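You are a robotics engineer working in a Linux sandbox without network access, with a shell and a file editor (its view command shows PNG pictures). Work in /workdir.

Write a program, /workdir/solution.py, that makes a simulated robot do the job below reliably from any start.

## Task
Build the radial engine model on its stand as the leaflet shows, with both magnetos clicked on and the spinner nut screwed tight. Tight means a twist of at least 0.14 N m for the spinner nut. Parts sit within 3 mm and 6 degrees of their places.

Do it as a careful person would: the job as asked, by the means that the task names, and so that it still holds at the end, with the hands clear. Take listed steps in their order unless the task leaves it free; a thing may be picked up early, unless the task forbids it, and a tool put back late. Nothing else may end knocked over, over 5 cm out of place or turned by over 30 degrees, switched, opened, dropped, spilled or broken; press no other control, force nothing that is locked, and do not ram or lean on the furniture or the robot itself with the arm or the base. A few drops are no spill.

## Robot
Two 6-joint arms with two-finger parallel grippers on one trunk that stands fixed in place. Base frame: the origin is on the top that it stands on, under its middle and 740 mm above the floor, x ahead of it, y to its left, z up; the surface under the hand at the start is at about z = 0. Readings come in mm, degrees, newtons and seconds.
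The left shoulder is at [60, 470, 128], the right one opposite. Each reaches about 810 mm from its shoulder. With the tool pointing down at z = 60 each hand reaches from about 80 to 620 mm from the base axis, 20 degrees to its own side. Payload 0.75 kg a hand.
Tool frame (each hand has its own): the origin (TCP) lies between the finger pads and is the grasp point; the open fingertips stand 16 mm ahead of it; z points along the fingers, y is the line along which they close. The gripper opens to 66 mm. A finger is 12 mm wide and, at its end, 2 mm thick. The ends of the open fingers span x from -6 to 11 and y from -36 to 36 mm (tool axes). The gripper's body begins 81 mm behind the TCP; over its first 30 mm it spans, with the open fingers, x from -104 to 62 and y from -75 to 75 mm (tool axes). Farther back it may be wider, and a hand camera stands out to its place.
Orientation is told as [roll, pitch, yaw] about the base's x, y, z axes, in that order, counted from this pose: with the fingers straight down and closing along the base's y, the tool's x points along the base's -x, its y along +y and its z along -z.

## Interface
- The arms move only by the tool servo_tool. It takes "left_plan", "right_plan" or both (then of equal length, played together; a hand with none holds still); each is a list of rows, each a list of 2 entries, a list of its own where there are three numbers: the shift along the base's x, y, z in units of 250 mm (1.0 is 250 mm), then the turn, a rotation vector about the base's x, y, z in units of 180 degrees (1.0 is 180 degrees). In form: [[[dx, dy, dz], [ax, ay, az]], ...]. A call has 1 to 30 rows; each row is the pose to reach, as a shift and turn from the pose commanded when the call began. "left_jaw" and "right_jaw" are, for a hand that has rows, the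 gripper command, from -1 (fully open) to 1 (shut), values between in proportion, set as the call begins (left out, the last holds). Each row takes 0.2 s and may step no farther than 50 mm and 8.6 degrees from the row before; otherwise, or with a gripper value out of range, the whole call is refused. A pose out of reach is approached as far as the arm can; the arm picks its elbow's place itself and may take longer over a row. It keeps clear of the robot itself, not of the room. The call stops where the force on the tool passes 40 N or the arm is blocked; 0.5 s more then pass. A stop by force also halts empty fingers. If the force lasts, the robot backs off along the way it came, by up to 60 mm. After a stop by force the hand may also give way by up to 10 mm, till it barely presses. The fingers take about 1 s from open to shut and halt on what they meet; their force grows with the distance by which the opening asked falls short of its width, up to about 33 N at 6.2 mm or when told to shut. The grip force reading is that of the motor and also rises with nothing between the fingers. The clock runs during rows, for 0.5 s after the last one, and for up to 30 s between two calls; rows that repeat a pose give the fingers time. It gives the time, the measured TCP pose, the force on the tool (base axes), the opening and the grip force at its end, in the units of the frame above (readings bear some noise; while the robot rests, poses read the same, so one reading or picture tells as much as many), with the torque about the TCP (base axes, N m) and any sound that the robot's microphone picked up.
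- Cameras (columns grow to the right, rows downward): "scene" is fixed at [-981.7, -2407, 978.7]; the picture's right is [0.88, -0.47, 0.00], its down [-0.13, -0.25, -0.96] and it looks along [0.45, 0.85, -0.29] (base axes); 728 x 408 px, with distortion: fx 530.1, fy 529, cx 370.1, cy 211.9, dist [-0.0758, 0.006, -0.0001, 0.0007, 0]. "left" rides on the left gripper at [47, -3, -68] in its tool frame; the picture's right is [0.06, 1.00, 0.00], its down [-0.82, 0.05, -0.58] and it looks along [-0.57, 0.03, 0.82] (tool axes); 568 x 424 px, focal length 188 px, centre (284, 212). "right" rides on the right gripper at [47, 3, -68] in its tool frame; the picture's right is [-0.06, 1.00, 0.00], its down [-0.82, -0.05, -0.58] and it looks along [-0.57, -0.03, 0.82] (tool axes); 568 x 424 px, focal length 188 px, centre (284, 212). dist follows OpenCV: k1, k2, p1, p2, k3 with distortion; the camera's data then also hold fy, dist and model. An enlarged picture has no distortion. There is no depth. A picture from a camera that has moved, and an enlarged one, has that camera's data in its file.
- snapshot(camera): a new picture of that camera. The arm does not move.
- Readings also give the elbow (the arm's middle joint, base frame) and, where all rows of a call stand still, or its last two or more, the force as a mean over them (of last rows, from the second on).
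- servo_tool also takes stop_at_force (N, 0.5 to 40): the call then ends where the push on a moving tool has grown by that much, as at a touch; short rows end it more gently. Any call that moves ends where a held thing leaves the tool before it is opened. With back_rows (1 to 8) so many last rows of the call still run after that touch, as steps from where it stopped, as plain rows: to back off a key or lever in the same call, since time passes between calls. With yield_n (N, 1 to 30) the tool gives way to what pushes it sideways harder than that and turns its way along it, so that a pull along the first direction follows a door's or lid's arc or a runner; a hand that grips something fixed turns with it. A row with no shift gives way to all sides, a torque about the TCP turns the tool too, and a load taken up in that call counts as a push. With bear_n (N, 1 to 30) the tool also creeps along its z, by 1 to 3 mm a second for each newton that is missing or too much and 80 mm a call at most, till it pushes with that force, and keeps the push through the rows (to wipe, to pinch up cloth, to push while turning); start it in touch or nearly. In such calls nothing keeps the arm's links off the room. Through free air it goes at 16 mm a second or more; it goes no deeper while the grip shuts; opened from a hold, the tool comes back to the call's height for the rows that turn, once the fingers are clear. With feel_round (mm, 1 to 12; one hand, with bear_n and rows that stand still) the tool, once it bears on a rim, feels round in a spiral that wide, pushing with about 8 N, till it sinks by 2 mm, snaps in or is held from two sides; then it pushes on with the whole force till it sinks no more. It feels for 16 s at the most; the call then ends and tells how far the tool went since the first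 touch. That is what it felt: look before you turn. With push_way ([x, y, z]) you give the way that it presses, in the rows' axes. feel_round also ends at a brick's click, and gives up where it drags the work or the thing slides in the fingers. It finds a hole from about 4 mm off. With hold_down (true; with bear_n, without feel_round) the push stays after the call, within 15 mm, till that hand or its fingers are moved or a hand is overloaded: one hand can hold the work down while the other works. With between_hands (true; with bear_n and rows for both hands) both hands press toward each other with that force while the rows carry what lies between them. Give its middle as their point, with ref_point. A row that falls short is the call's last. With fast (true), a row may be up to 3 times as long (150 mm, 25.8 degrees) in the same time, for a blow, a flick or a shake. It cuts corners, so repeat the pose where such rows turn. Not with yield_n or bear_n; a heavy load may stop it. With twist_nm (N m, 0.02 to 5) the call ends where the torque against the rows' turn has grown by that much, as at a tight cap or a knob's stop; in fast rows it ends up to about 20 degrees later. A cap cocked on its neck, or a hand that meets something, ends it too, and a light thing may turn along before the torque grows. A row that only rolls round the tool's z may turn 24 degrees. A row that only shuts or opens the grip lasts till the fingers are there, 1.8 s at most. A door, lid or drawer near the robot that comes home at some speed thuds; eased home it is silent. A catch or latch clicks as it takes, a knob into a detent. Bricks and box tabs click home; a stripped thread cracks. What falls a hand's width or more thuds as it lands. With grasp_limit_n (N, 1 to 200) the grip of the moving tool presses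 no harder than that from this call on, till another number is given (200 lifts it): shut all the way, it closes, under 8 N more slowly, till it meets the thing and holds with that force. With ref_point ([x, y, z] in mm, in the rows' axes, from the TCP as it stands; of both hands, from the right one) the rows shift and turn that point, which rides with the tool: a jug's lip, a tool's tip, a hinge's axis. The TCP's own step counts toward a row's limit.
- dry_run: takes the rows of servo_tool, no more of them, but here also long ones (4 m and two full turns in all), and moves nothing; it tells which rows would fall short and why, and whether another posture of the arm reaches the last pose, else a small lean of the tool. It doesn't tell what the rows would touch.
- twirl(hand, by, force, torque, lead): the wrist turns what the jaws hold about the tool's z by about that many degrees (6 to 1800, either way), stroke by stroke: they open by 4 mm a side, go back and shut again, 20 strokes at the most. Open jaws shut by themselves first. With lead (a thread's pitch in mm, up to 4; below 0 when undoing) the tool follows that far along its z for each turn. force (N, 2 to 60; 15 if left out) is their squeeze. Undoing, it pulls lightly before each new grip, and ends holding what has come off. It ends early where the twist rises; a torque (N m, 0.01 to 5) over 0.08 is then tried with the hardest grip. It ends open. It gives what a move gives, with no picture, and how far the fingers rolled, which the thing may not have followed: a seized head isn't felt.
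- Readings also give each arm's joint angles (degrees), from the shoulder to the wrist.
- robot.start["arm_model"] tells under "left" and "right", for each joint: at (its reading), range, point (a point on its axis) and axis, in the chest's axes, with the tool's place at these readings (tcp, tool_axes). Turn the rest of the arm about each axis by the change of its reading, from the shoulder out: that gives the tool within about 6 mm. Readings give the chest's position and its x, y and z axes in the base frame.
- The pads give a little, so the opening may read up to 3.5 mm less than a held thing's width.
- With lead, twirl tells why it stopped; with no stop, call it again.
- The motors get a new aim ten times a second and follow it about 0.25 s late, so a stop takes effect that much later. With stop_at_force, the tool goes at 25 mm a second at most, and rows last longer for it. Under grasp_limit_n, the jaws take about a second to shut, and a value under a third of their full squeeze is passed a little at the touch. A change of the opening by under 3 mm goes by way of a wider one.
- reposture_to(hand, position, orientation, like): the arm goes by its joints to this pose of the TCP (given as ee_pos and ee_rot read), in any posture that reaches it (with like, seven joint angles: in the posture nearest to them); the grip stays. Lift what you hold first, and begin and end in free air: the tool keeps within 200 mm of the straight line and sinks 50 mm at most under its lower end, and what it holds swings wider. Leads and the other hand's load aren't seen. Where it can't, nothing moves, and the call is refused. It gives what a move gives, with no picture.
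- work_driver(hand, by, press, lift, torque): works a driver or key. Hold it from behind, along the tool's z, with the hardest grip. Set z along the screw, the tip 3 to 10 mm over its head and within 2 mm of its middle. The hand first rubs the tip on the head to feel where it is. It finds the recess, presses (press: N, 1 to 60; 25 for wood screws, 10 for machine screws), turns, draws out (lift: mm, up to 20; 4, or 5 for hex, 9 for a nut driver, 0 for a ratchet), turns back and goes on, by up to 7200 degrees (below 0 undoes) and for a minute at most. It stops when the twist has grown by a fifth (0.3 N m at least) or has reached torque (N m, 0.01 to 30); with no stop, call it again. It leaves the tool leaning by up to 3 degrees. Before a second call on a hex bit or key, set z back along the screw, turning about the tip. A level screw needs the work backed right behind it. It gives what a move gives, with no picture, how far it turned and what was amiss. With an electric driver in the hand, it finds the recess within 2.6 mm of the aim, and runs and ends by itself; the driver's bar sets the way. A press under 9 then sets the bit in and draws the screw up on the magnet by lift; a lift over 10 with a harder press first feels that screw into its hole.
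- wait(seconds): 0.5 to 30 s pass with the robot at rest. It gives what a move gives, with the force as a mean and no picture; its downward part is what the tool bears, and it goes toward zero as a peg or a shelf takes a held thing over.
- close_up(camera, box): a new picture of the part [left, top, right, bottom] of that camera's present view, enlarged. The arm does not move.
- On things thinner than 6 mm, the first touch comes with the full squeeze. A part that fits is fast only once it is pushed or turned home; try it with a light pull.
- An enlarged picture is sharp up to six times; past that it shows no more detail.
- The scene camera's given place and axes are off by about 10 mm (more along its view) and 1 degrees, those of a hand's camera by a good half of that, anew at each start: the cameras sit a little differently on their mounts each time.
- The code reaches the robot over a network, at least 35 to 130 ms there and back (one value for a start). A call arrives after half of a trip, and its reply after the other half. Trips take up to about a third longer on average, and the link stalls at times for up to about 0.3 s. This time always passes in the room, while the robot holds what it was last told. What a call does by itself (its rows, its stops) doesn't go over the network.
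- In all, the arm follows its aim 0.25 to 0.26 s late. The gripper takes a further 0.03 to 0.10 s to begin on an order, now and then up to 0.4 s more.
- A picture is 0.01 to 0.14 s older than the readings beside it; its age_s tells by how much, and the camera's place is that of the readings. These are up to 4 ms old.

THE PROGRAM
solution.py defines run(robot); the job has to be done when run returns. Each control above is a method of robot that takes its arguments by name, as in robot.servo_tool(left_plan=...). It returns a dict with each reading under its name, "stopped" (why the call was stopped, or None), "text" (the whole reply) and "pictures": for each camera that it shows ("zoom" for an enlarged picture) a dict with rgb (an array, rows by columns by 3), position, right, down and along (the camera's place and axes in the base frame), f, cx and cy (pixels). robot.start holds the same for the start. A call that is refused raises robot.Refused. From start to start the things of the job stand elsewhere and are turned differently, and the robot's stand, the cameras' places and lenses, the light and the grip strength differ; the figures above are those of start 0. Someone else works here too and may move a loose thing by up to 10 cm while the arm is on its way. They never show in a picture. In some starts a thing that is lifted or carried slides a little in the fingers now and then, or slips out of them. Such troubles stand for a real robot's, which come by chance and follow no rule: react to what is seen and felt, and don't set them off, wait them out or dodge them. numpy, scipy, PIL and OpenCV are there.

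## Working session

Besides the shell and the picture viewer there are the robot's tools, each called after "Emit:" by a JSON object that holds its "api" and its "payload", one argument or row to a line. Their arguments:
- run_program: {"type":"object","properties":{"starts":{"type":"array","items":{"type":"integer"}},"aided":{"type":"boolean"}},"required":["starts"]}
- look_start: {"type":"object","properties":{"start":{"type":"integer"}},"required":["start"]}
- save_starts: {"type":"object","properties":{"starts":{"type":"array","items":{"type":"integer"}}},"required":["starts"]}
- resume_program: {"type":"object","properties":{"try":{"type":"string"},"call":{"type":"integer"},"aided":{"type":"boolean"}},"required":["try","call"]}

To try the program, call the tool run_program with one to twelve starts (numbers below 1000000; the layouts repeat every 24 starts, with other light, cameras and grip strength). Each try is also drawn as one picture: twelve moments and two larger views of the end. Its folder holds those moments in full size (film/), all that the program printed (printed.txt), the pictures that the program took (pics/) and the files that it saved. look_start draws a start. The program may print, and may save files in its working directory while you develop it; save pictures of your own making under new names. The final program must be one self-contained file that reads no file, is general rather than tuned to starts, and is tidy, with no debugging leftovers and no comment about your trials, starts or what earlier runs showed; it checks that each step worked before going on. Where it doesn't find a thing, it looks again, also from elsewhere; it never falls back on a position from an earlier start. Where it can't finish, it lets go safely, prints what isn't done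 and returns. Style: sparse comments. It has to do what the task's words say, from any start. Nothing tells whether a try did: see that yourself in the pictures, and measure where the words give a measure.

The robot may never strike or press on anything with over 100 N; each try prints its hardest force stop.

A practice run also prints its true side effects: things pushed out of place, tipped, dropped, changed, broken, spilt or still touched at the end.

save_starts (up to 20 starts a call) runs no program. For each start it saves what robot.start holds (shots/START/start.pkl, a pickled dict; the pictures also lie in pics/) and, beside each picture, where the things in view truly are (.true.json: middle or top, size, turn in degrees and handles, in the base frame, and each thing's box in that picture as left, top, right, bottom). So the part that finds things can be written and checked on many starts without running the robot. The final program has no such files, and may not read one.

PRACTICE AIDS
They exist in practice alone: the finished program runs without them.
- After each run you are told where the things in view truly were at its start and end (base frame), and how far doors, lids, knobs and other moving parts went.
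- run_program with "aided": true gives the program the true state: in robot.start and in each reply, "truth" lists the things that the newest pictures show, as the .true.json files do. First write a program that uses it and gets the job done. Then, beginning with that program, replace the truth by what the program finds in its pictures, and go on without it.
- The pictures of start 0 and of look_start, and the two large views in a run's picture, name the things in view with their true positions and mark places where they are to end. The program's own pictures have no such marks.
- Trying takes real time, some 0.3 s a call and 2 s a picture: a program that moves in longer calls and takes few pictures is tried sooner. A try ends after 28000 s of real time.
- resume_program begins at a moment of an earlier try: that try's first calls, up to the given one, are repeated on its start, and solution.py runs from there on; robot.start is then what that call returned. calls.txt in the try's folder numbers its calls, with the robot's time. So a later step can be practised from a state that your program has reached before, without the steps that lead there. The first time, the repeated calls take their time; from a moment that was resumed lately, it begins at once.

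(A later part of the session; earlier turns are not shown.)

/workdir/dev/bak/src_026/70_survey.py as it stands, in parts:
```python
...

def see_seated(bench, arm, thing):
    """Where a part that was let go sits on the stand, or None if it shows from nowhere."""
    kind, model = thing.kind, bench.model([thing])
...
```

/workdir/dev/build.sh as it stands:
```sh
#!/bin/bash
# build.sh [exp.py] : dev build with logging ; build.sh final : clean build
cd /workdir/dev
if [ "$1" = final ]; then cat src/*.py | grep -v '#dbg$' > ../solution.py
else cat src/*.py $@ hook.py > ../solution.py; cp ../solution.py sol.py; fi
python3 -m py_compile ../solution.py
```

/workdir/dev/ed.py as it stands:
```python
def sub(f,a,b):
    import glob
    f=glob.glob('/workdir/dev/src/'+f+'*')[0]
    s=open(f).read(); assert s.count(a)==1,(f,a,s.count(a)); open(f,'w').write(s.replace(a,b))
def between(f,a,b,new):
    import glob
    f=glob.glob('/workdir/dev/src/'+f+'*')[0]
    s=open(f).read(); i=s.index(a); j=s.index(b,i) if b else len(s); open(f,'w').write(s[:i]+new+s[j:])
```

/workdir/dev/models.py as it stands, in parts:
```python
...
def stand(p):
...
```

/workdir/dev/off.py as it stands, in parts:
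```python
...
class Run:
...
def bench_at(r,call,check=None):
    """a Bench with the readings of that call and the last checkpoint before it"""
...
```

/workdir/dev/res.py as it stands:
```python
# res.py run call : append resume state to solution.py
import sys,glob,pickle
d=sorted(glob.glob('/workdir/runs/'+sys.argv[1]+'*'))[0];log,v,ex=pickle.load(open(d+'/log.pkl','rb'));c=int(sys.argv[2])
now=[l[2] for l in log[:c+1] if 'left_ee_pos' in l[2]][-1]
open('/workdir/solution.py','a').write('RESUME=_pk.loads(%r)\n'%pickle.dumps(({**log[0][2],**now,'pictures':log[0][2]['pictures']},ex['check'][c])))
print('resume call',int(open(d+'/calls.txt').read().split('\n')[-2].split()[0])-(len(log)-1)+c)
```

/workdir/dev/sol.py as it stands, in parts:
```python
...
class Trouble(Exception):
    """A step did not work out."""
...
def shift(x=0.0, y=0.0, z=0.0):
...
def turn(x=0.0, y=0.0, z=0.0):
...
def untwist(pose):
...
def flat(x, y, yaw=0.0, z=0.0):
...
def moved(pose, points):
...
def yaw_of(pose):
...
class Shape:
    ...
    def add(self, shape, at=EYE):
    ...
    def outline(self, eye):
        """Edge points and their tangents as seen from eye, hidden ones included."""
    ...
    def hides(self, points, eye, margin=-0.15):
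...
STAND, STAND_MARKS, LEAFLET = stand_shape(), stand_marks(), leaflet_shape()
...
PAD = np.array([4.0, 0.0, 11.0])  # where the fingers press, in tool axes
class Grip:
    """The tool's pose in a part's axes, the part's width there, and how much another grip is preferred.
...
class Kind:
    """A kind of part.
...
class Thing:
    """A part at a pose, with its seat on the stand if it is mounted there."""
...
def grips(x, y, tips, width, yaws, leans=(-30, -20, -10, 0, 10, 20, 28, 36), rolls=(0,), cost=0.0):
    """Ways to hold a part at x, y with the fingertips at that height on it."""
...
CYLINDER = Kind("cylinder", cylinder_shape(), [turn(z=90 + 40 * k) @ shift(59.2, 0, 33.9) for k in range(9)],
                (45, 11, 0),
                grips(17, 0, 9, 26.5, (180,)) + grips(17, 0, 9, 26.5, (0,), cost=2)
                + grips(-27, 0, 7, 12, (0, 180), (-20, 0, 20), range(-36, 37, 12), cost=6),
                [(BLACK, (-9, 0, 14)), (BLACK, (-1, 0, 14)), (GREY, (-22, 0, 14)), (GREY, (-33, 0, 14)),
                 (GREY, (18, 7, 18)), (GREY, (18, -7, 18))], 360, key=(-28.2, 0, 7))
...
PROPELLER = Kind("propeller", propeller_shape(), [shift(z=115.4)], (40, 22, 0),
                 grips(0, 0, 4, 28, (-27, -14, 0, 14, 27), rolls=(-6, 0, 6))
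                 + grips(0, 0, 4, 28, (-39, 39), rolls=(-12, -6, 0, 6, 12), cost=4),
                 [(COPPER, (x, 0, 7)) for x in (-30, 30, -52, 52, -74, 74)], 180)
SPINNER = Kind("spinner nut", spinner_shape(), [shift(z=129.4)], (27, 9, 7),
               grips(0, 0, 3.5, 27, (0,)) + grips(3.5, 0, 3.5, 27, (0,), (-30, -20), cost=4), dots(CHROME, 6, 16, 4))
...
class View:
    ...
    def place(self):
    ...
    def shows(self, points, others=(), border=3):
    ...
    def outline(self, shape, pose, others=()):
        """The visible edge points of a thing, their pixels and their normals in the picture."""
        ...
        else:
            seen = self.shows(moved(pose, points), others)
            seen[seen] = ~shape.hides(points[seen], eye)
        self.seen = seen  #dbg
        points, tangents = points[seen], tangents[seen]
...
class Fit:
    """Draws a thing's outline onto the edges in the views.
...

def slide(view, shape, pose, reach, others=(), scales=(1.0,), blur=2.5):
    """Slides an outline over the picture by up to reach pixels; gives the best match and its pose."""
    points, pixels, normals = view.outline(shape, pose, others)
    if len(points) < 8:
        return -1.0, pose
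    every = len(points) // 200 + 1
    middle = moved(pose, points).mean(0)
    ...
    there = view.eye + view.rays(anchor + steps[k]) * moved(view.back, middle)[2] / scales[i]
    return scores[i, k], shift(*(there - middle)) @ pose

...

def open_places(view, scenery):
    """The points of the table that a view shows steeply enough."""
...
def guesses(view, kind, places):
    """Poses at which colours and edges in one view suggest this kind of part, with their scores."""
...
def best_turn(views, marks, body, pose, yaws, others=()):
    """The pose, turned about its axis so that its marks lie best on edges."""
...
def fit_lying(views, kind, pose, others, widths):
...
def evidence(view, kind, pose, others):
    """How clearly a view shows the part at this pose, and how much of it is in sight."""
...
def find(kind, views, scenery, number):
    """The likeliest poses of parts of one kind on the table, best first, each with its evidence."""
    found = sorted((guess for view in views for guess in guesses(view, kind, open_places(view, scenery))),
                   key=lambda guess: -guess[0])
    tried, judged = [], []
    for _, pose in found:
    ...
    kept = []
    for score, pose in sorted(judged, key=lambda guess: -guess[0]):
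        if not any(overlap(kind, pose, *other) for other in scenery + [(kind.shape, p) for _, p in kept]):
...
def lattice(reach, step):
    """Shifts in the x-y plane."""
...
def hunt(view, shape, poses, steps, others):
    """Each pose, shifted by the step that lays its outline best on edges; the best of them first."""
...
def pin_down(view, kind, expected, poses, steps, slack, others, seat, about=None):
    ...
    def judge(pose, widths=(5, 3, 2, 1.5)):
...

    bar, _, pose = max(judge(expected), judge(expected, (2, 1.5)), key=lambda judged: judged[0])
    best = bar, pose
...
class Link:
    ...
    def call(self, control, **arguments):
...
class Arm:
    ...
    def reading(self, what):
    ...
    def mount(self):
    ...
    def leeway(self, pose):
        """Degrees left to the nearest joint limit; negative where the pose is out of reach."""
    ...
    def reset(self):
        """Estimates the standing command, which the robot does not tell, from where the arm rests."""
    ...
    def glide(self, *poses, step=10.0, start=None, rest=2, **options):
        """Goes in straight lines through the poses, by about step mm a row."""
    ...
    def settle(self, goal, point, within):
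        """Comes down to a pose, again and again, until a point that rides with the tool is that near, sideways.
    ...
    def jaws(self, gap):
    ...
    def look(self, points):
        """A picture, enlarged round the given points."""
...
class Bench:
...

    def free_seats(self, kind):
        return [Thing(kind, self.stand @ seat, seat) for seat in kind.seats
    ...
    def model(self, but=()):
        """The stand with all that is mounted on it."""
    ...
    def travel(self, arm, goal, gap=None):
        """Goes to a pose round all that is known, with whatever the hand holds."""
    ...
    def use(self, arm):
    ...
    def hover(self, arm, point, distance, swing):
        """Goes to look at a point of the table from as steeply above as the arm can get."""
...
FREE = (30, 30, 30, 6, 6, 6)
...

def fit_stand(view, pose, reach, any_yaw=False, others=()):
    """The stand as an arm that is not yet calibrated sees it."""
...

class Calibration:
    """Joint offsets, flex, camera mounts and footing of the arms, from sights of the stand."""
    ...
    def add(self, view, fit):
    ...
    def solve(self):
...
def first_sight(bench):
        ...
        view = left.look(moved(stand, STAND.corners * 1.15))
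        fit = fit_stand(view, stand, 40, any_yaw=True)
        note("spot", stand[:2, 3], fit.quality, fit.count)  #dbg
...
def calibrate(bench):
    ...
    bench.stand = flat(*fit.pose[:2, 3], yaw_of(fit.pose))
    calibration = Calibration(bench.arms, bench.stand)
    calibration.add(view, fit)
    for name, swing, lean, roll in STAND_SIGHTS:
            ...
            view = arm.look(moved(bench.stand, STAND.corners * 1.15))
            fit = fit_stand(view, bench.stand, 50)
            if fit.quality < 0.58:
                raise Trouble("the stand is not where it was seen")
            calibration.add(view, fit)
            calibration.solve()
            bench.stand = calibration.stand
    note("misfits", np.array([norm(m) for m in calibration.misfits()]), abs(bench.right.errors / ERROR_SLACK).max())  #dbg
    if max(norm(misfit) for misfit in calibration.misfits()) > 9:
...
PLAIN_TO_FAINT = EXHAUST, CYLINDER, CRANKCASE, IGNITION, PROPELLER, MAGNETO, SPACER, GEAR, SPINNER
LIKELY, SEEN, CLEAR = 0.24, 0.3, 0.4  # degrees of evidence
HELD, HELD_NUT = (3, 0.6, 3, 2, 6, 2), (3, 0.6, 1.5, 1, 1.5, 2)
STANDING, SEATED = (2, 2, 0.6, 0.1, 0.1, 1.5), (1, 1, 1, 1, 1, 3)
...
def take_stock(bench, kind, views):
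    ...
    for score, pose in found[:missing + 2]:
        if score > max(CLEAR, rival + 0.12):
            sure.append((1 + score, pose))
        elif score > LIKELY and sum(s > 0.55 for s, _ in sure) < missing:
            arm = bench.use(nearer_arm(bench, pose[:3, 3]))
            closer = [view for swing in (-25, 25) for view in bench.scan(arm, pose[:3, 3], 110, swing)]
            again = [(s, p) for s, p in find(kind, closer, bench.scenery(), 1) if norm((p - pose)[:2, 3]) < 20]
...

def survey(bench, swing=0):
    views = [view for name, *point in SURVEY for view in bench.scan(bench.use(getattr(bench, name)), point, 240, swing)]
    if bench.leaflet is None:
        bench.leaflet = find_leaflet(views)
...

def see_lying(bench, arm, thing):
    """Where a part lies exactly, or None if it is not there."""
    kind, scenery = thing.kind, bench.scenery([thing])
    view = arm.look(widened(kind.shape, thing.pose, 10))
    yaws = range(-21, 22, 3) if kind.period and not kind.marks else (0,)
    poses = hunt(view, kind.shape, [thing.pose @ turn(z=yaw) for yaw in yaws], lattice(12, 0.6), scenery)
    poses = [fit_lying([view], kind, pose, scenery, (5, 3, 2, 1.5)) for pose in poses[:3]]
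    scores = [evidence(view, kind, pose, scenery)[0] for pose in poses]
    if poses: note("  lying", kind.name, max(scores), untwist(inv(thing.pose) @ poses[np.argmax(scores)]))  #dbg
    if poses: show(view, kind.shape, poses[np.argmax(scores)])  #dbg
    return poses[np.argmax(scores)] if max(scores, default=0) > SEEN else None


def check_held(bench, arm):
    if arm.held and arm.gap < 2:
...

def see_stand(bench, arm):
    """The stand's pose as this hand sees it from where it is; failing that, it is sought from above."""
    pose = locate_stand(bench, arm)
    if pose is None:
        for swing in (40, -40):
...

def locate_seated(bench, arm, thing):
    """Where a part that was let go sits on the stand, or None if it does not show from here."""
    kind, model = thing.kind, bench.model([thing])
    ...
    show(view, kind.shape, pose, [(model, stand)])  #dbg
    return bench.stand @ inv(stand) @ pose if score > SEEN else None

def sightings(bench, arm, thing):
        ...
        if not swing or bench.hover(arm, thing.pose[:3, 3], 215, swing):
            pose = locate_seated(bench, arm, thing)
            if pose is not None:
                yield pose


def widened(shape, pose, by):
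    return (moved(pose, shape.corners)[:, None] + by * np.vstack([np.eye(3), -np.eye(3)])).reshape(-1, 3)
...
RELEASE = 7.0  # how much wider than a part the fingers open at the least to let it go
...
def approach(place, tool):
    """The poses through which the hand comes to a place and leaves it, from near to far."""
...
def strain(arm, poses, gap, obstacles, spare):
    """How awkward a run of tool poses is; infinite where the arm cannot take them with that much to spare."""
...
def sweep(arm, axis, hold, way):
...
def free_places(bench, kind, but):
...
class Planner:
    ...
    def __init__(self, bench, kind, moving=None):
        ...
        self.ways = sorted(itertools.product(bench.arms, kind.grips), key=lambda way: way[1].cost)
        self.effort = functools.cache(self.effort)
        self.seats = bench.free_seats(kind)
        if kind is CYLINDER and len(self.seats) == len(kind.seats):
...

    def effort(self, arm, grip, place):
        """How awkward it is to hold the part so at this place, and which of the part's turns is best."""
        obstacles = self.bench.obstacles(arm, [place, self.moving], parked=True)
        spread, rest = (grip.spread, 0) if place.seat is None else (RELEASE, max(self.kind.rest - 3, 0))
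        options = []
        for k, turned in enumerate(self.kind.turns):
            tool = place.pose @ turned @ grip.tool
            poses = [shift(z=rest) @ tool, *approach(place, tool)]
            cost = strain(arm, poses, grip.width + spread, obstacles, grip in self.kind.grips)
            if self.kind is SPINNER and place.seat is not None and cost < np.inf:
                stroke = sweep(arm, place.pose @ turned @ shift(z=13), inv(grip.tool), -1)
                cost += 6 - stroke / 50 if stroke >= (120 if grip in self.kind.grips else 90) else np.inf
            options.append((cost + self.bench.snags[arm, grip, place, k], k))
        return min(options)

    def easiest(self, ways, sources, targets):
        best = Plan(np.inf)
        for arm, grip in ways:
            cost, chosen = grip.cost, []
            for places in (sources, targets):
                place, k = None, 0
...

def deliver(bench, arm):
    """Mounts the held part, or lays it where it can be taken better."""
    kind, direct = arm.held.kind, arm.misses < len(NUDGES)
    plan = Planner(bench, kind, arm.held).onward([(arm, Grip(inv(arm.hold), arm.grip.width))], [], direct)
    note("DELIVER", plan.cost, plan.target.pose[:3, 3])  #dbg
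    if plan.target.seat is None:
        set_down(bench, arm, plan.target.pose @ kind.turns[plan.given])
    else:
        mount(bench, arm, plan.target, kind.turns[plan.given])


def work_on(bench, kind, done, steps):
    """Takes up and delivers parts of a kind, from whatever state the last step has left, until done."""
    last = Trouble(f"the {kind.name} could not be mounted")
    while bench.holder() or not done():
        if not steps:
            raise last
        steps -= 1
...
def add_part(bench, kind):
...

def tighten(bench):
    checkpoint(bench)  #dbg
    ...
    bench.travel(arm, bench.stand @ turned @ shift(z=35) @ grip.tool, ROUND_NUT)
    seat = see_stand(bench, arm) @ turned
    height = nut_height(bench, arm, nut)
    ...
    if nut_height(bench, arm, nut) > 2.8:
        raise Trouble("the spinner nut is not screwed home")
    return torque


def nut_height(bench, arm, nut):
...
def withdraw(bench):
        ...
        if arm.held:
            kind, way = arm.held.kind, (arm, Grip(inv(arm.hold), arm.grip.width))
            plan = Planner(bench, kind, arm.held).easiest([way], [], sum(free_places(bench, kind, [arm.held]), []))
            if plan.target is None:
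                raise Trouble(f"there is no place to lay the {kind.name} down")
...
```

```bash
cd /workdir/dev; cat > /tmp/e.py <<'E'
from ed import *
between('70','            closer = [view for swing','\n\ndef survey','''            closer = [see_lying(bench, arm, Thing(kind, pose))
                      for swing in (-30, 30) if bench.hover(arm, pose[:3, 3], 100, swing)]
            sure += [(s, flat(*p[:2, 3], yaw_of(p))) for s, p in best_first(closer)[:1] if s > CLEAR]
    bench.things += [Thing(kind, pose) for _, pose in best_first(sure)[:missing]]
''')
sub('70','if score > max(CLEAR, rival + 0.12):','if score > max(CLEAR + 0.05, rival + 0.15):')
sub('70','LIKELY, SEEN, CLEAR = 0.24, 0.3, 0.4 ','LIKELY, SEEN, CLEAR = 0.24, 0.3, 0.38 ')
sub('70','sum(s > 0.55 for s, _ in sure)','sum(s > 0.5 for s, _ in sure)')
between('70','def see_lying','def check_held','''def see_lying(bench, arm, thing):
    """The evidence that a part lies about where it is thought to, and its exact pose."""
    kind, scenery = thing.kind, bench.scenery([thing])
    view = arm.look(widened(kind.shape, thing.pose, 10))
    yaws = range(-21, 22, 3) if kind.period and not kind.marks else (0,)
    poses = hunt(view, kind.shape, [thing.pose @ turn(z=yaw) for yaw in yaws], lattice(12, 0.6), scenery)
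    poses = [fit_lying([view], kind, pose, scenery, (5, 3, 2, 1.5)) for pose in poses[:3]] or [thing.pose]
    score, pose = best_first((evidence(view, kind, pose, scenery)[0], pose) for pose in poses)[0]  #dbg
    note("  lying", kind.name, score, untwist(inv(thing.pose) @ pose))  #dbg
    show(view, kind.shape, pose)  #dbg
    return best_first((evidence(view, kind, pose, scenery)[0], pose) for pose in poses)[0]


''')
sub('70','def widened(','''def see_propeller(bench, arm):
    """Notes how the propeller stands on the shaft; gives its turn away from its place."""
    propeller, shape = bench.mounted(PROPELLER), PROPELLER.shape
    view = arm.look(moved(bench.stand, bench.model().corners))
    seat = Fit([view], bench.model([propeller]), bench.stand, STANDING, (4, 2.5, 1.5, 1)).pose @ propeller.seat
    off = inv(seat) @ best_turn([view], shape, shape, seat, range(-90, 90))
    note("  propeller", yaw_of(off))  #dbg
    show(view, shape, seat @ off)  #dbg
    propeller.pose = bench.stand @ propeller.seat @ off
    return yaw_of(off)


def widened(''')
sub('35','def open_places(','''def best_first(scored):
    return sorted(scored, key=lambda item: -item[0])


def open_places(''')
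sub('35','''    found = sorted((guess for view in views for guess in guesses(view, kind, open_places(view, scenery))),
                   key=lambda guess: -guess[0])
''','''    found = best_first(guess for view in views for guess in guesses(view, kind, open_places(view, scenery)))
''')
sub('35','sorted(judged, key=lambda guess: -guess[0])','best_first(judged)')
sub('35','max(judge(expected), judge(expected, (2, 1.5)), key=lambda judged: judged[0])','best_first([judge(expected), judge(expected, (2, 1.5))])[0]')
sub('80','''        see_stand(bench, arm)
    seen = locate_seated(bench, arm, thing) if thing.raised else see_lying(bench, arm, thing)
    if seen is None:
''','''        see_stand(bench, arm)
    score, seen = (see_seated if thing.raised else see_lying)(bench, arm, thing)
    if score < SEEN:
''')
sub('70','''def locate_seated(bench, arm, thing):
    """Where a part that was let go sits on the stand, or None if it does not show from here."""''','''def see_seated(bench, arm, thing):
    """The evidence for a part that was let go on the stand, and its pose there."""''')
sub('70','return bench.stand @ inv(stand) @ pose if score > SEEN else None','return score, bench.stand @ inv(stand) @ pose')
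sub('70','''            pose = locate_seated(bench, arm, thing)
            if pose is not None:
''','''            score, pose = see_seated(bench, arm, thing)
            if score > SEEN:
''')
sub('60','    def free_seats(','''    def mounted(self, kind):
        return next(thing for thing in self.things if thing.kind is kind and thing.seat is not None)

    def free_seats(''')
# calibration
between('65','def fit_stand','class Calibration','''def fit_stand(view, pose):
    """The stand as an arm that is not yet calibrated sees it, within a half slot's turn of that pose."""
    pose = slide(view, STAND, pose, 50, (0.9, 0.95, 1, 1.05, 1.1), 3)
    fits = [Fit([view], STAND, pose @ turn(z=yaw), FREE, (6, 4, 2.5, 1.5)) for yaw in range(-16, 17, 4)]
    best = max(fits, key=lambda fit: fit.quality).pose
    slots = round(yaw_of(inv(pose) @ best) / 40)
    return Fit([view], STAND, best @ turn(z=-40 * slots), FREE, (6, 4, 3, 2, 1.5, 1))


''')
sub('65','fit_stand(view, stand, 40, any_yaw=True)','fit_stand(view, stand)')
sub('65','''            fit = fit_stand(view, bench.stand, 50)
            if fit.quality < 0.58:
                raise Trouble("the stand is not where it was seen")
            calibration.add(view, fit)
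            calibration.solve()
            bench.stand = calibration.stand
''','''            fit = fit_stand(view, bench.stand)
            note("  sight", name, fit.quality, untwist(inv(bench.stand) @ fit.pose))  #dbg
            if fit.quality > 0.58:
                calibration.add(view, fit)
                calibration.solve()
                bench.stand = calibration.stand
            elif name in unsure:
                raise Trouble("the stand is not where it was seen")
            else:
                unsure.append(name)
''')
sub('65','''    calibration = Calibration(bench.arms, bench.stand)
''','''    calibration, unsure = Calibration(bench.arms, bench.stand), []
''')
sub('30','''def slide(view, shape, pose, reach, others=(), scales=(1.0,), blur=2.5):
    """Slides an outline over the picture by up to reach pixels; gives the best match and its pose."""
    points, pixels, normals = view.outline(shape, pose, others)
    if len(points) < 8:
        return -1.0, pose
''','''def slide(view, shape, pose, reach, scales, blur):
    """Slides an outline over the picture by up to reach pixels; gives the pose at which it matches best."""
    points, pixels, normals = view.outline(shape, pose)
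    if len(points) < 8:
        return pose
''')
sub('30','return scores[i, k], shift(*(there - middle)) @ pose','return shift(*(there - middle)) @ pose')
# planner
sub('75','''            options.append((cost + self.bench.snags[arm, grip, place, k], k))
''','''            if place.seat is not None and grip in self.kind.grips and cost < np.inf:  # a part may tip in the fingers
                tipped = min(arm.leeway(poses[-1] @ turn(y=pitch)) for pitch in (-3, 3))
                cost += 4 * (tipped < -1) + self.bench.snags[arm, grip]
            options.append((cost + self.bench.snags[arm, grip, place, k], k))
''')
between('80','def deliver','def work_on','''def deliver(bench, arm):
    """Mounts the held part, or lays it where it can be taken better."""
    kind, planner = arm.held.kind, Planner(bench, arm.held.kind, arm.held)
    way, direct = (arm, Grip(inv(arm.hold), arm.grip.width)), arm.misses < len(NUDGES)
    meant, got = (planner.easiest([held], [], planner.seats).arm for held in ((arm, arm.grip), way))
    if meant and not got:
        bench.snags[arm, arm.grip] += 4
        planner = Planner(bench, kind, arm.held)
    plan = planner.onward([way], [], direct)
    note("DELIVER", plan.cost, plan.target.pose[:3, 3])  #dbg
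    if plan.target.seat is None:
        set_down(bench, arm, plan.target.pose @ kind.turns[plan.given])
    else:
        mount(bench, arm, plan.target, kind.turns[plan.given])


''')
between('80','def tighten','    seat = see_stand(bench, arm) @ turned','''def straighten(bench):
    """Takes a blade of the propeller loosely between the fingers and swings it towards its place."""
    propeller = bench.mounted(PROPELLER)
    plan = Planner(bench, PROPELLER, propeller).easiest(itertools.product(bench.arms, BLADE_GRIPS), [propeller], [])
    if not plan.arm:
        raise Trouble("the propeller has turned, and its blades are out of reach")
    arm, grip, tool = bench.use(plan.arm), plan.grip, PROPELLER.turns[plan.taken] @ plan.grip.tool
    bench.travel(arm, shift(z=50) @ propeller.pose @ tool, grip.width + 22)
    seat, off = see_stand(bench, arm) @ propeller.seat, see_propeller(bench, arm)
    rest = off - np.clip(off, -30, 30)
    arm.settle(seat @ flat(0, 0, off, 20) @ tool, PAD, 1)
    arm.glide(seat @ turn(z=off) @ tool, step=5)
    arm.jaws(grip.width + 1)
    spin(arm, seat, inv(tool), (off, 0), (rest, 0))
    note("  swung", off, untwist(inv(seat) @ arm.pose() @ inv(tool)), arm.gap, arm.reading("gripper_force"))  #dbg
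    arm.held, arm.grip = propeller, grip
    let_go(bench, arm, bench.stand @ propeller.seat @ turn(z=rest))


def tighten(bench):
    checkpoint(bench)  #dbg
    nut = bench.mounted(SPINNER)
    planner = Planner(bench, SPINNER, nut)
    plan = planner.easiest(planner.ways, [], [Thing(SPINNER, bench.stand @ nut.seat, nut.seat)])
    if not plan.arm:
        raise Trouble("the spinner nut is out of reach")
    arm, grip, turned = plan.arm, plan.grip, nut.seat @ SPINNER.turns[plan.given]
    for swings_left in range(5, -1, -1):
        bench.travel(bench.use(arm), bench.stand @ turned @ shift(z=35) @ grip.tool, ROUND_NUT)
        if abs(see_propeller(bench, arm)) < 3.5 or not swings_left:
            break
        straighten(bench)
''')
sub('80','''        raise Trouble("the spinner nut is not screwed home")
''','''        raise Trouble("the spinner nut is not screwed home")
    if abs(see_propeller(bench, arm)) > 5.5:
        raise Trouble("the propeller has turned out of its place")
''')
sub('27','''SPINNER = Kind(''','''BLADE_GRIPS = grips(60, 0, 0, 23, (0, 180))
SPINNER = Kind(''')
E
PYTHONPATH=. python3 /tmp/e.py; grep -n 'slide(\|locate_seated\|others is None\|, None)' src/*; ./build.sh; cat > /tmp/b.py <<'E'
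from off import *
import time
for d in sorted(glob.glob('/workdir/runs/02[6-9]*')):
    try: L=open(d+'/notes.txt').read()
    except: continue
    if 'TIGHT' not in L: continue
    r=Run(d);out=[]
    for i in (len(r.views)-2,len(r.views)-1):
        b=bench_at(r,r.views[i]['call']);v=r.view(i);arm=getattr(b,r.views[i]['arm']);arm.look=lambda p:v
        sol.note=lambda *a:0
        t=time.time();out.append(round(see_propeller(b,arm)))
    print(d[-11:],out,round(time.time()-t,1),end=' | ')
E
PYTHONPATH=.:$PYTHONPATH python3 /tmp/b.py
```

```text
src/30_view.py:48:        if others is None:
src/30_view.py:157:def slide(view, shape, pose, reach, scales, blur):
src/60_bench.py:50:        return next((arm for arm in self.arms if arm.held), None)
src/60_bench.py:98:        way = next((way for way in ways if way is not None), None)
src/65_calib.py:37:    pose = slide(view, STAND, pose, 50, (0.9, 0.95, 1, 1.05, 1.1), 3)
026_start22 [0, 0] 0.2 | 026_start25 [1, 0] 0.2 | 026_start32 [0, 0] 0.2 | 026_start34 [-1, -2] 0.2 | /026_start6 [0, -1] 0.2 | 027_start13 [-1, -1] 0.2 | 027_start14 [0, 0] 0.2 | 027_start15 [2, 2] 0.2 | 027_start16 [0, 0] 0.2 | 027_start21 [0, 0] 0.2 | 027_start31 [-1, -1] 0.2 | 027_start33 [0, 0] 0.2 | 027_start36 [0, 0] 0.2 | 028_start21 [0, 0] 0.2 | 029_start42 [0, 0] 0.2 | 029_start48 [0, 0] 0.2 | 029_start49 [0, 0] 0.2 | 029_start50 [-1, -1] 0.2 | 029_start51 [0, 0] 0.2 | 029_start53 [0, 0] 0.2 | 029_start59 [17, 17] 0.2 | 029_start68 [0, 0] 0.2 | 
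```

```bash
cd /workdir/dev; cat > /tmp/e.py <<'E'
from ed import *
sub('30','''        if others is None:
            pixels = self.pixels(moved(pose, points))
            seen = ((pixels > 3) & (pixels < self.size - 4)).all(1)
        else:
            seen = self.shows(moved(pose, points), others)
            seen[seen] = ~shape.hides(points[seen], eye)
        self.seen = seen  #dbg
''','''        seen = self.shows(moved(pose, points), others)
        seen[seen] = ~shape.hides(points[seen], eye)
''')
E
PYTHONPATH=. python3 /tmp/e.py; cat > /tmp/b.py <<'E'
from off import *
r=Run('029_start59')
calls=[(c,r.log[c][0],r.log[c][1]) for c in range(831,844)]
open('x6.py','w').write('''
CALLS=%r
_b=build
def build(bench):
    arm=bench.left
    while CALLS:
        c,n,k=CALLS.pop(0)
        bench.link.call(n,**k)
        if c>=836: note('replayed',c,arm.reading('ee_pos'));see_propeller(bench,arm)
        if not CALLS:
            arm.reset();arm.glide(shift(z=25)@arm.pose())
    _b(bench)
'''%calls)
E
PYTHONPATH=.:$PYTHONPATH python3 /tmp/b.py; ./build.sh x6.py; python3 res.py 029_start59 830; cat > /tmp/a.py <<'E'
from off import *
r=Run('029_start68')
for i in (7,15,23):
  for dy in (-6,-3,0,3,6):
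    S=flat(329.27,80.29,-89.88+dy)
    v=r.view(i)
    f=fit_stand(v,S)
    print(i,round(f.quality,2),round(yaw_of(f.pose),1),end=' | ')
r=Run('029_start50')
b=bench_at(r,366);arm=b.left;arm.grip=[g for g in CYLINDER.grips if np.allclose(g.tool,arm.grip.tool)][0]
P=Planner(b,CYLINDER,arm.held);p=P.onward([(arm,Grip(inv(arm.hold),26.5))],[]);print(p.target.pose)
q=P.easiest(P.ways,[p.target],P.seats);print(q.cost,q.arm.name,q.grip.tool)
E
PYTHONPATH=.:$PYTHONPATH python3 /tmp/a.py
```

```text
resume call 830
7 0.58 -98.8 | 7 0.73 -83.4 | 7 0.73 -83.4 | 7 0.73 -83.4 | 7 0.63 -98.9 | 15 0.63 -106.5 | 15 0.73 -83.4 | 15 0.73 -83.4 | 15 0.73 -83.4 | 15 0.73 -83.4 | 23 0.52 -98.7 | 23 0.73 -83.4 | 23 0.73 -83.4 | 23 0.73 -83.4 | 23 0.54 -98.6 | [[ -0.71  -0.71   0.   130.  ]
 [  0.71  -0.71   0.    37.16]
 [  0.     0.     1.     0.  ]
 [  0.     0.     0.     1.  ]]
8.31415357972194 left [[-1.   0.   0.  21. ]
 [ 0.   1.   0.   0. ]
 [-0.   0.  -1.  24.6]
 [ 0.   0.   0.   1. ]]
```

```bash
cd /workdir/dev; cat > /tmp/e.py <<'E'
from ed import *
sub('65','''    pose = slide(view, STAND, pose, 50, (0.9, 0.95, 1, 1.05, 1.1), 3)
    fits = [Fit([view], STAND, pose @ turn(z=yaw), FREE, (6, 4, 2.5, 1.5)) for yaw in range(-16, 17, 4)]
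''','''    starts = [slide(view, STAND, pose @ turn(z=yaw), 50, (0.9, 0.95, 1, 1.05, 1.1), 3) for yaw in range(-15, 21, 5)]
    fits = [Fit([view], STAND, start, FREE, (6, 4, 2.5, 1.5)) for start in starts]
''')
E
PYTHONPATH=. python3 /tmp/e.py; ./build.sh x6.py; python3 res.py 029_start59 830; sed -i 's/bench_at(r,366)/bench_at(r,384)/; s/f=fit_stand(v,S)/import time;t=time.time();f=fit_stand(v,S);t=time.time()-t/; s/print(i,/print(i,round(t,1),/' /tmp/a.py; PYTHONPATH=.:$PYTHONPATH python3 /tmp/a.py
```

```text
resume call 830
7 0.8 0.73 -83.4 | 7 0.6 0.73 -83.4 | 7 0.7 0.73 -83.4 | 7 0.6 0.73 -83.4 | 7 0.7 0.73 -83.4 | 15 0.6 0.73 -83.4 | 15 0.6 0.73 -83.4 | 15 0.5 0.73 -83.4 | 15 0.6 0.73 -83.4 | 15 0.6 0.73 -83.4 | 23 0.6 0.73 -83.4 | 23 0.6 0.73 -83.4 | 23 0.6 0.73 -83.4 | 23 0.6 0.73 -83.4 | 23 0.7 0.73 -83.4 | [[ -0.     1.     0.   130.  ]
 [ -1.    -0.     0.    37.16]
 [  0.     0.     1.     0.  ]
 [  0.     0.     0.     1.  ]]
7.484352407249766 left [[-1.   0.   0.  21. ]
 [ 0.   1.   0.   0. ]
 [-0.   0.  -1.  24.6]
 [ 0.   0.   0.   1. ]]
```

Emit:
{"api": "resume_program", "payload": {
  "try": "029_start59",
  "call": 830
}}

```text
start 59: the program ran to its end; ended at 1668 s after 146 calls; force stops 0; side effects: none; picture: runs/031_start59/film.png
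truly, at the start (base frame, mm): engine stand middle [331.0, 67.0, 69.0], turned -91.0 degrees; exhaust ring middle [430.0, -130.0, 6.0], turned -90.0 degrees; engine cylinder middle [386.0, 374.0, 15.0], turned -6.0 degrees; engine cylinder middle [288.0, 254.0, 15.0], turned 155.0 degrees; engine cylinder middle [138.0, 70.0, 15.0], turned -165.0 degrees; engine cylinder middle [284.0, 362.0, 15.0], turned -3.0 degrees; engine cylinder middle [86.0, 171.0, 15.0], turned -41.0 degrees; engine cylinder middle [176.0, 238.0, 15.0], turned 71.0 degrees; engine cylinder middle [391.0, 206.0, 15.0], turned 30.0 degrees; engine cylinder middle [481.0, 319.0, 15.0], turned -98.0 degrees; engine cylinder middle [576.0, 376.0, 15.0], turned 157.0 degrees; front crankcase middle [265.0, -85.0, 15.0], turned -90.0 degrees; ignition ring middle [166.0, -213.0, 10.0], turned -89.0 degrees; gear housing middle [257.0, 521.0, 11.0], turned 132.0 degrees; brass spacer middle [540.0, -265.0, 6.0], turned -121.0 degrees; wooden propeller middle [494.0, 86.0, 7.0], turned -93.0 degrees
truly, at the end (base frame, mm): engine stand middle [331.0, 68.0, 69.0], turned -91.0 degrees; exhaust ring middle [332.0, 68.0, 28.0], turned -52.0 degrees; engine cylinder middle [303.0, 120.0, 49.0], turned 118.0 degrees; engine cylinder middle [390.0, 66.0, 49.0], turned -1.0 degrees; engine cylinder middle [378.0, 104.0, 49.0], turned 38.0 degrees; engine cylinder middle [375.0, 29.0, 49.0], turned -42.0 degrees; engine cylinder middle [276.0, 89.0, 49.0], turned 158.0 degrees; engine cylinder middle [340.0, 9.0, 49.0], turned -82.0 degrees; engine cylinder middle [343.0, 126.0, 49.0], turned 78.0 degrees; engine cylinder middle [276.0, 49.0, 49.0], turned -161.0 degrees; engine cylinder middle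 [301.0, 18.0, 49.0], turned -121.0 degrees; front crankcase middle [331.0, 68.0, 67.0], turned -91.0 degrees; ignition ring middle [332.0, 69.0, 70.0], turned -91.0 degrees; gear housing middle [331.0, 68.0, 93.0], turned 55.0 degrees; brass spacer middle [331.0, 67.0, 110.0], turned -88.0 degrees; wooden propeller middle [331.0, 68.0, 123.0], turned -91.0 degrees
The engine is built, and the spinner nut is tightened to about 0.25 N m.
```

```bash
cd /workdir/dev; grep -v -E ' turn |settle' ../runs/031_start59/notes.txt | cut -c1-170
```

```text
[c6 v-1 t1376] replayed 836 [335.2  70.7 176.8]
[c7 v0 t1376]   propeller 1.00
[c8 v0 t1380] replayed 837 [334.9  69.3 164.3]
[c9 v1 t1380]   propeller 1.00
[c10 v1 t1384] replayed 838 [335.4  68.6 164.6]
[c11 v2 t1384]   propeller 1.00
[c12 v2 t1389] replayed 839 [335.6  70.3 165.8]
[c13 v3 t1389]   propeller 1.00
[c14 v3 t1393] replayed 840 [336.8  70.  162.6]
[c15 v4 t1393]   propeller 1.00
[c16 v4 t1398] replayed 841 [336.1  70.5 162.7]
[c17 v5 t1398]   propeller 1.00
[c18 v5 t1402] replayed 842 [335.8  70.2 164.4]
[c19 v6 t1402]   propeller 1.00
[c20 v6 t1404] replayed 843 [335.4  69.7 156.7]
[c21 v7 t1404]   propeller 1.00
[c22 v7 t1406] DELIVER 1.14 [334.67  66.81 129.4 ]
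[c24 v8 t1408]   stand (0.42054632, 795) 0.68 [-0.28 -0.15 -0.29  0.24  0.09 -0.56]
[c27 v9 t1411]   held spinner nut 24.90 0.64 [-0.86  0.01  0.27  0.34  0.7  -0.04]
[c28 v10 t1411]   stand (0.4274516, 813) 0.69 [-0.02  0.08 -0.35  0.26  0.06  0.03]
[c31 v10 t1421]   lower 4.00 [ 0.47 -0.33  8.11 -0.09 -0.01  0.13] [ 2.7 -2.8 10.3] 24.90
[c32 v11 t1421]   held spinner nut 24.90 0.62 [-0.2   0.15  0.32  0.69  0.82 -0.14]
[c32 v11 t1421]   down spinner nut 7.77 [ 0.57 -0.26  7.77 -0.78  0.82  0.26]
[c35 v11 t1434]   lower 11.98 [ 0.08 -0.1   6.43  0.15 -0.27  0.14] [-4.1  7.4 -9.4] 25.10
[c36 v11 t1435]   lower 5.98 [ 0.09 -0.13  6.41  0.05 -0.28  0.14] [ 2.3 -0.9  4.9] 25.10
[c45 v12 t1456]   propeller 1.00
[c46 v13 t1456]   stand (0.41449723, 961) 0.69 [ 0.56  0.15  0.34  0.17 -0.14 -0.01]
[c47 v14 t1456]   seated spinner nut 0.66 [ 0.56 -0.12  1.46  0.14  0.36 -0.01]
[c139 v14 t1656] TIGHT 0.07 [0.07 0.05 0.08 0.01 0.01 0.07 0.12 0.15 0.24 0.27] 1860
[c144 v15 t1663]   seated spinner nut 0.61 [-0.64  0.09  1.21 -0.26 -0.08  0.  ]
[c145 v16 t1663]   propeller 1.00
[c146 v16 t1668] real s 1807.94 cpu 8.60 rss 131
```

```bash
cd /workdir/dev; cat > /tmp/e.py <<'E'
from ed import *
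between('75','    def effort','    def easiest','''    def effort(self, arm, grip, place):
        """How awkward it is to hold the part so at this place, and which of the part's turns is best."""
        obstacles = self.bench.obstacles(arm, [place, self.moving], parked=True)
        spread, rest = (grip.spread, 0) if place.seat is None else (RELEASE, max(self.kind.rest - 3, 0))
        planned, options = grip is not self.in_hand, []
        for k, turned in enumerate(self.kind.turns):
            tool = place.pose @ turned @ grip.tool
            poses = [shift(z=rest) @ tool, *approach(place, tool)]
            needed = poses[:3] if self.kind is CYLINDER else poses
            cost = strain(arm, poses if planned else needed, grip.width + spread, obstacles, planned)
            if place.seat is not None and cost < np.inf:
                tipped = min(arm.leeway(needed[-1] @ turn(y=pitch)) for pitch in (-3, 3))
                cost += 4 * (planned and tipped < -1) + self.bench.snags[arm, grip]
                if self.kind is SPINNER:
                    stroke = sweep(arm, place.pose @ turned @ shift(z=13), inv(grip.tool), -1)
                    cost += 6 - stroke / 50 if stroke >= (120 if planned else 90) else np.inf
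            options.append((cost + self.bench.snags[arm, grip, place, k], k))
        return min(options)

''')
sub('75','''        self.effort = functools.cache(self.effort)
''','''        self.in_hand = next((Grip(inv(arm.hold), arm.grip.width) for arm in bench.arms if arm.held), None)
        self.effort = functools.cache(self.effort)
''')
between('80','    kind, planner = arm.held.kind, Planner','    note("DELIVER"','''    kind, planner = arm.held.kind, Planner(bench, arm.held.kind, arm.held)
    plan = planner.onward([(arm, planner.in_hand)], [], direct=arm.misses < len(NUDGES))
''')
sub('80','''    if plan.target.seat is None:
        set_down(bench, arm, plan.target.pose @ kind.turns[plan.given])
    else:''','''    if plan.target.seat is None:
        if planner.due and planner.easiest([(arm, arm.grip)], [], planner.seats).arm:
            bench.snags[arm, arm.grip] += 4
        set_down(bench, arm, plan.target.pose @ kind.turns[plan.given])
    else:''')
sub('80','''            kind, way = arm.held.kind, (arm, Grip(inv(arm.hold), arm.grip.width))
            plan = Planner(bench, kind, arm.held).easiest([way], [], sum(free_places(bench, kind, [arm.held]), []))
''','''            kind, planner = arm.held.kind, Planner(bench, arm.held.kind, arm.held)
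            plan = planner.easiest([(arm, planner.in_hand)], [], sum(free_places(bench, kind, [arm.held]), []))
''')
E
PYTHONPATH=. python3 /tmp/e.py; cat > x6.py <<'E'

_b=build
DONE=[]
def build(bench):
    if not DONE:
        DONE.append(1)
        add_part(bench,SPINNER)
        p=bench.mounted(PROPELLER);s=p.seat;p.seat=s@turn(z=50)
        straighten(bench);straighten(bench);p.seat=s;p.pose=bench.stand@s
        note('now the real one')
    _b(bench)
    p.seat=s@turn(z=-12);straighten(bench);p.seat=s;p.pose=bench.stand@s
    note('tight one')
    _b(bench)
E
./build.sh x6.py; python3 res.py 029_start59 830
```

```text
resume call 830
```

Emit:
{"api": "resume_program", "payload": {
  "try": "029_start59",
  "call": 830
}}

```text
start 59: the program ran to its end; ended at 1839 s after 225 calls; force stops 0; side effects: none; picture: runs/032_start59/film.png
truly, at the start (base frame, mm): engine stand middle [331.0, 67.0, 69.0], turned -91.0 degrees; exhaust ring middle [430.0, -130.0, 6.0], turned -90.0 degrees; engine cylinder middle [386.0, 374.0, 15.0], turned -6.0 degrees; engine cylinder middle [288.0, 254.0, 15.0], turned 155.0 degrees; engine cylinder middle [138.0, 70.0, 15.0], turned -165.0 degrees; engine cylinder middle [284.0, 362.0, 15.0], turned -3.0 degrees; engine cylinder middle [86.0, 171.0, 15.0], turned -41.0 degrees; engine cylinder middle [176.0, 238.0, 15.0], turned 71.0 degrees; engine cylinder middle [391.0, 206.0, 15.0], turned 30.0 degrees; engine cylinder middle [481.0, 319.0, 15.0], turned -98.0 degrees; engine cylinder middle [576.0, 376.0, 15.0], turned 157.0 degrees; front crankcase middle [265.0, -85.0, 15.0], turned -90.0 degrees; ignition ring middle [166.0, -213.0, 10.0], turned -89.0 degrees; gear housing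 middle [257.0, 521.0, 11.0], turned 132.0 degrees; brass spacer middle [540.0, -265.0, 6.0], turned -121.0 degrees; wooden propeller middle [494.0, 86.0, 7.0], turned -93.0 degrees
truly, at the end (base frame, mm): engine stand middle [331.0, 67.0, 69.0], turned -91.0 degrees; exhaust ring middle [332.0, 67.0, 28.0], turned -51.0 degrees; engine cylinder middle [303.0, 118.0, 49.0], turned 119.0 degrees; engine cylinder middle [390.0, 66.0, 49.0], turned -1.0 degrees; engine cylinder middle [377.0, 104.0, 49.0], turned 39.0 degrees; engine cylinder middle [376.0, 28.0, 49.0], turned -41.0 degrees; engine cylinder middle [276.0, 89.0, 49.0], turned 159.0 degrees; engine cylinder middle [341.0, 9.0, 49.0], turned -81.0 degrees; engine cylinder middle [343.0, 125.0, 49.0], turned 79.0 degrees; engine cylinder middle [276.0, 48.0, 49.0], turned -161.0 degrees; engine cylinder middle [301.0, 17.0, 49.0], turned -121.0 degrees; front crankcase middle [332.0, 67.0, 67.0], turned -91.0 degrees; ignition ring middle [332.0, 68.0, 70.0], turned -91.0 degrees; gear housing middle [332.0, 67.0, 93.0], turned 55.0 degrees; brass spacer middle [331.0, 67.0, 110.0], turned -89.0 degrees; wooden propeller middle [331.0, 67.0, 123.0], turned -92.0 degrees
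The engine is built, and the spinner nut is tightened to about 0.23 N m.
The engine is built, and the spinner nut is tightened to about 0.26 N m.
```

```bash
cd /workdir/dev; grep -v -E ' turn |settle' ../runs/032_start59/notes.txt | cut -c1-170
```

```text
[c0 v-1 t1368] DELIVER 1.14 [334.67  66.81 129.4 ]
[c2 v0 t1374]   stand (0.4324199, 833) 0.69 [ 0.63 -0.02  0.37 -0.21  0.05 -0.06]
[c5 v1 t1376]   held spinner nut 25.10 0.63 [-0.25  0.08  0.51  0.75  0.56 -0.08]
[c6 v2 t1376]   stand (0.43860123, 835) 0.70 [-0.01  0.05  0.38 -0.2   0.06  0.02]
[c10 v2 t1391]   lower 4.00 [-0.    0.78  6.96  0.16 -0.06 -0.  ] [ 1.  -1.8 10.8] 24.90
[c11 v3 t1391]   held spinner nut 24.90 0.60 [-0.05  0.06  0.08  0.91  0.75 -0.1 ]
[c11 v3 t1391]   down spinner nut 6.86 [-0.04  0.73  6.86 -0.75  0.69  0.09]
[c14 v3 t1404]   lower 11.98 [ 0.74  0.73  5.47 -0.18 -0.45  0.16] [-6.1  6.  -9.4] 24.90
[c15 v3 t1405]   lower 5.98 [ 0.74  0.73  5.37 -0.18 -0.45  0.16] [ 0.9 -3.3  6.8] 24.90
[c25 v4 t1431]   stand (0.45356774, 894) 0.69 [-0.39  0.29  0.67 -0.01  0.11  0.04]
[c26 v5 t1431]   propeller -49.00
[c30 v5 t1441]   swung -49.00 [ -0.02   0.72   0.17  -0.01   0.05 -19.02] 23.90 0.1
[c35 v6 t1447]   stand (0.37118354, 986) 0.67 [ 0.19 -0.11  0.44  0.02  0.08  0.  ]
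[c36 v7 t1447]   propeller -20.00
[c40 v7 t1457]   swung -20.00 [ 1.14  0.23  1.56 -0.06 -0.18  0.09] 23.70 0.1
[c43 v7 t1461] now the real one
[c45 v8 t1468]   propeller 49.00
[c47 v9 t1474]   stand (0.3980625, 960) 0.68 [-0.48 -0.28  0.57  0.06  0.07  0.13]
[c48 v10 t1474]   propeller 50.00
[c52 v10 t1484]   swung 50.00 [ 0.26 -0.87 -0.62  0.06  0.02 20.24] 24.10 0.0
[c58 v11 t1497]   propeller 22.00
[c60 v12 t1503]   stand (0.42330182, 917) 0.71 [ 0.33  0.28  0.53 -0.14  0.02 -0.26]
[c61 v13 t1503]   propeller 22.00
[c65 v13 t1513]   swung 22.00 [-0.03  0.81 -0.71  0.07  0.1   0.45] 23.60 0.1
[c71 v14 t1526]   propeller -0.00
[c72 v15 t1526]   stand (0.42267454, 977) 0.70 [ 0.45 -0.18  0.51 -0.01 -0.12 -0.09]
[c73 v16 t1526]   seated spinner nut 0.65 [ 0.07  0.48  1.14 -0.1   0.15  0.  ]
[c164 v16 t1725] TIGHT 0.09 [0.02 0.   0.03 0.03 0.03 0.02 0.   0.04 0.23 0.22] 1860
[c169 v17 t1732]   seated spinner nut 0.60 [-0.09 -0.46  1.01  0.15 -0.06  0.01]
[c170 v18 t1732]   propeller -0.00
[c174 v19 t1742]   stand (0.45766413, 886) 0.69 [-0.38  0.04  0.41 -0.14  0.1  -0.18]
[c175 v20 t1742]   propeller 12.00
[c179 v20 t1752]   swung 12.00 [ 0.39 -1.05  1.14  0.22 -0.09  0.19] 24.00 0.1
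[c182 v20 t1757] tight one
[c185 v21 t1766]   propeller -12.00
[c188 v22 t1774]   stand (0.43890125, 915) 0.70 [-0.13  0.21  0.57 -0.05  0.14  0.26]
[c189 v23 t1774]   propeller -12.00
[c193 v23 t1784]   swung -12.00 [-0.3   0.64 -2.34 -0.1  -0.03  0.08] 24.30 0.1
[c200 v24 t1798]   propeller -1.00
[c201 v25 t1798]   stand (0.41100776, 982) 0.70 [ 0.66 -0.55  0.22  0.17 -0.15 -0.07]
[c202 v26 t1798]   seated spinner nut 0.55 [-0.02  0.22  0.96 -0.23 -0.1  -0.01]
[c218 v26 t1829] TIGHT 0.08 [0.   0.   0.   0.   0.29 0.22] 18
[c223 v27 t1834]   seated spinner nut 0.61 [-0.07  0.25  0.87 -0.11 -0.05 -0.01]
[c224 v28 t1834]   propeller -1.00
[c225 v28 t1839] real s 532.33 cpu 14.17 rss 139
```

```bash
cd /workdir/dev; ./build.sh final; python3 lint.py; wc -l ../solution.py; ./build.sh; cp -r src bak/src_033; df -h /workdir | tail -1; du -sh ../runs
```

```text
unused def run
undefined ['refusal', 'trouble']
1993 ../solution.py
/dev/vda        252G  8.2G   73G  11% /
6.7G	../runs
```

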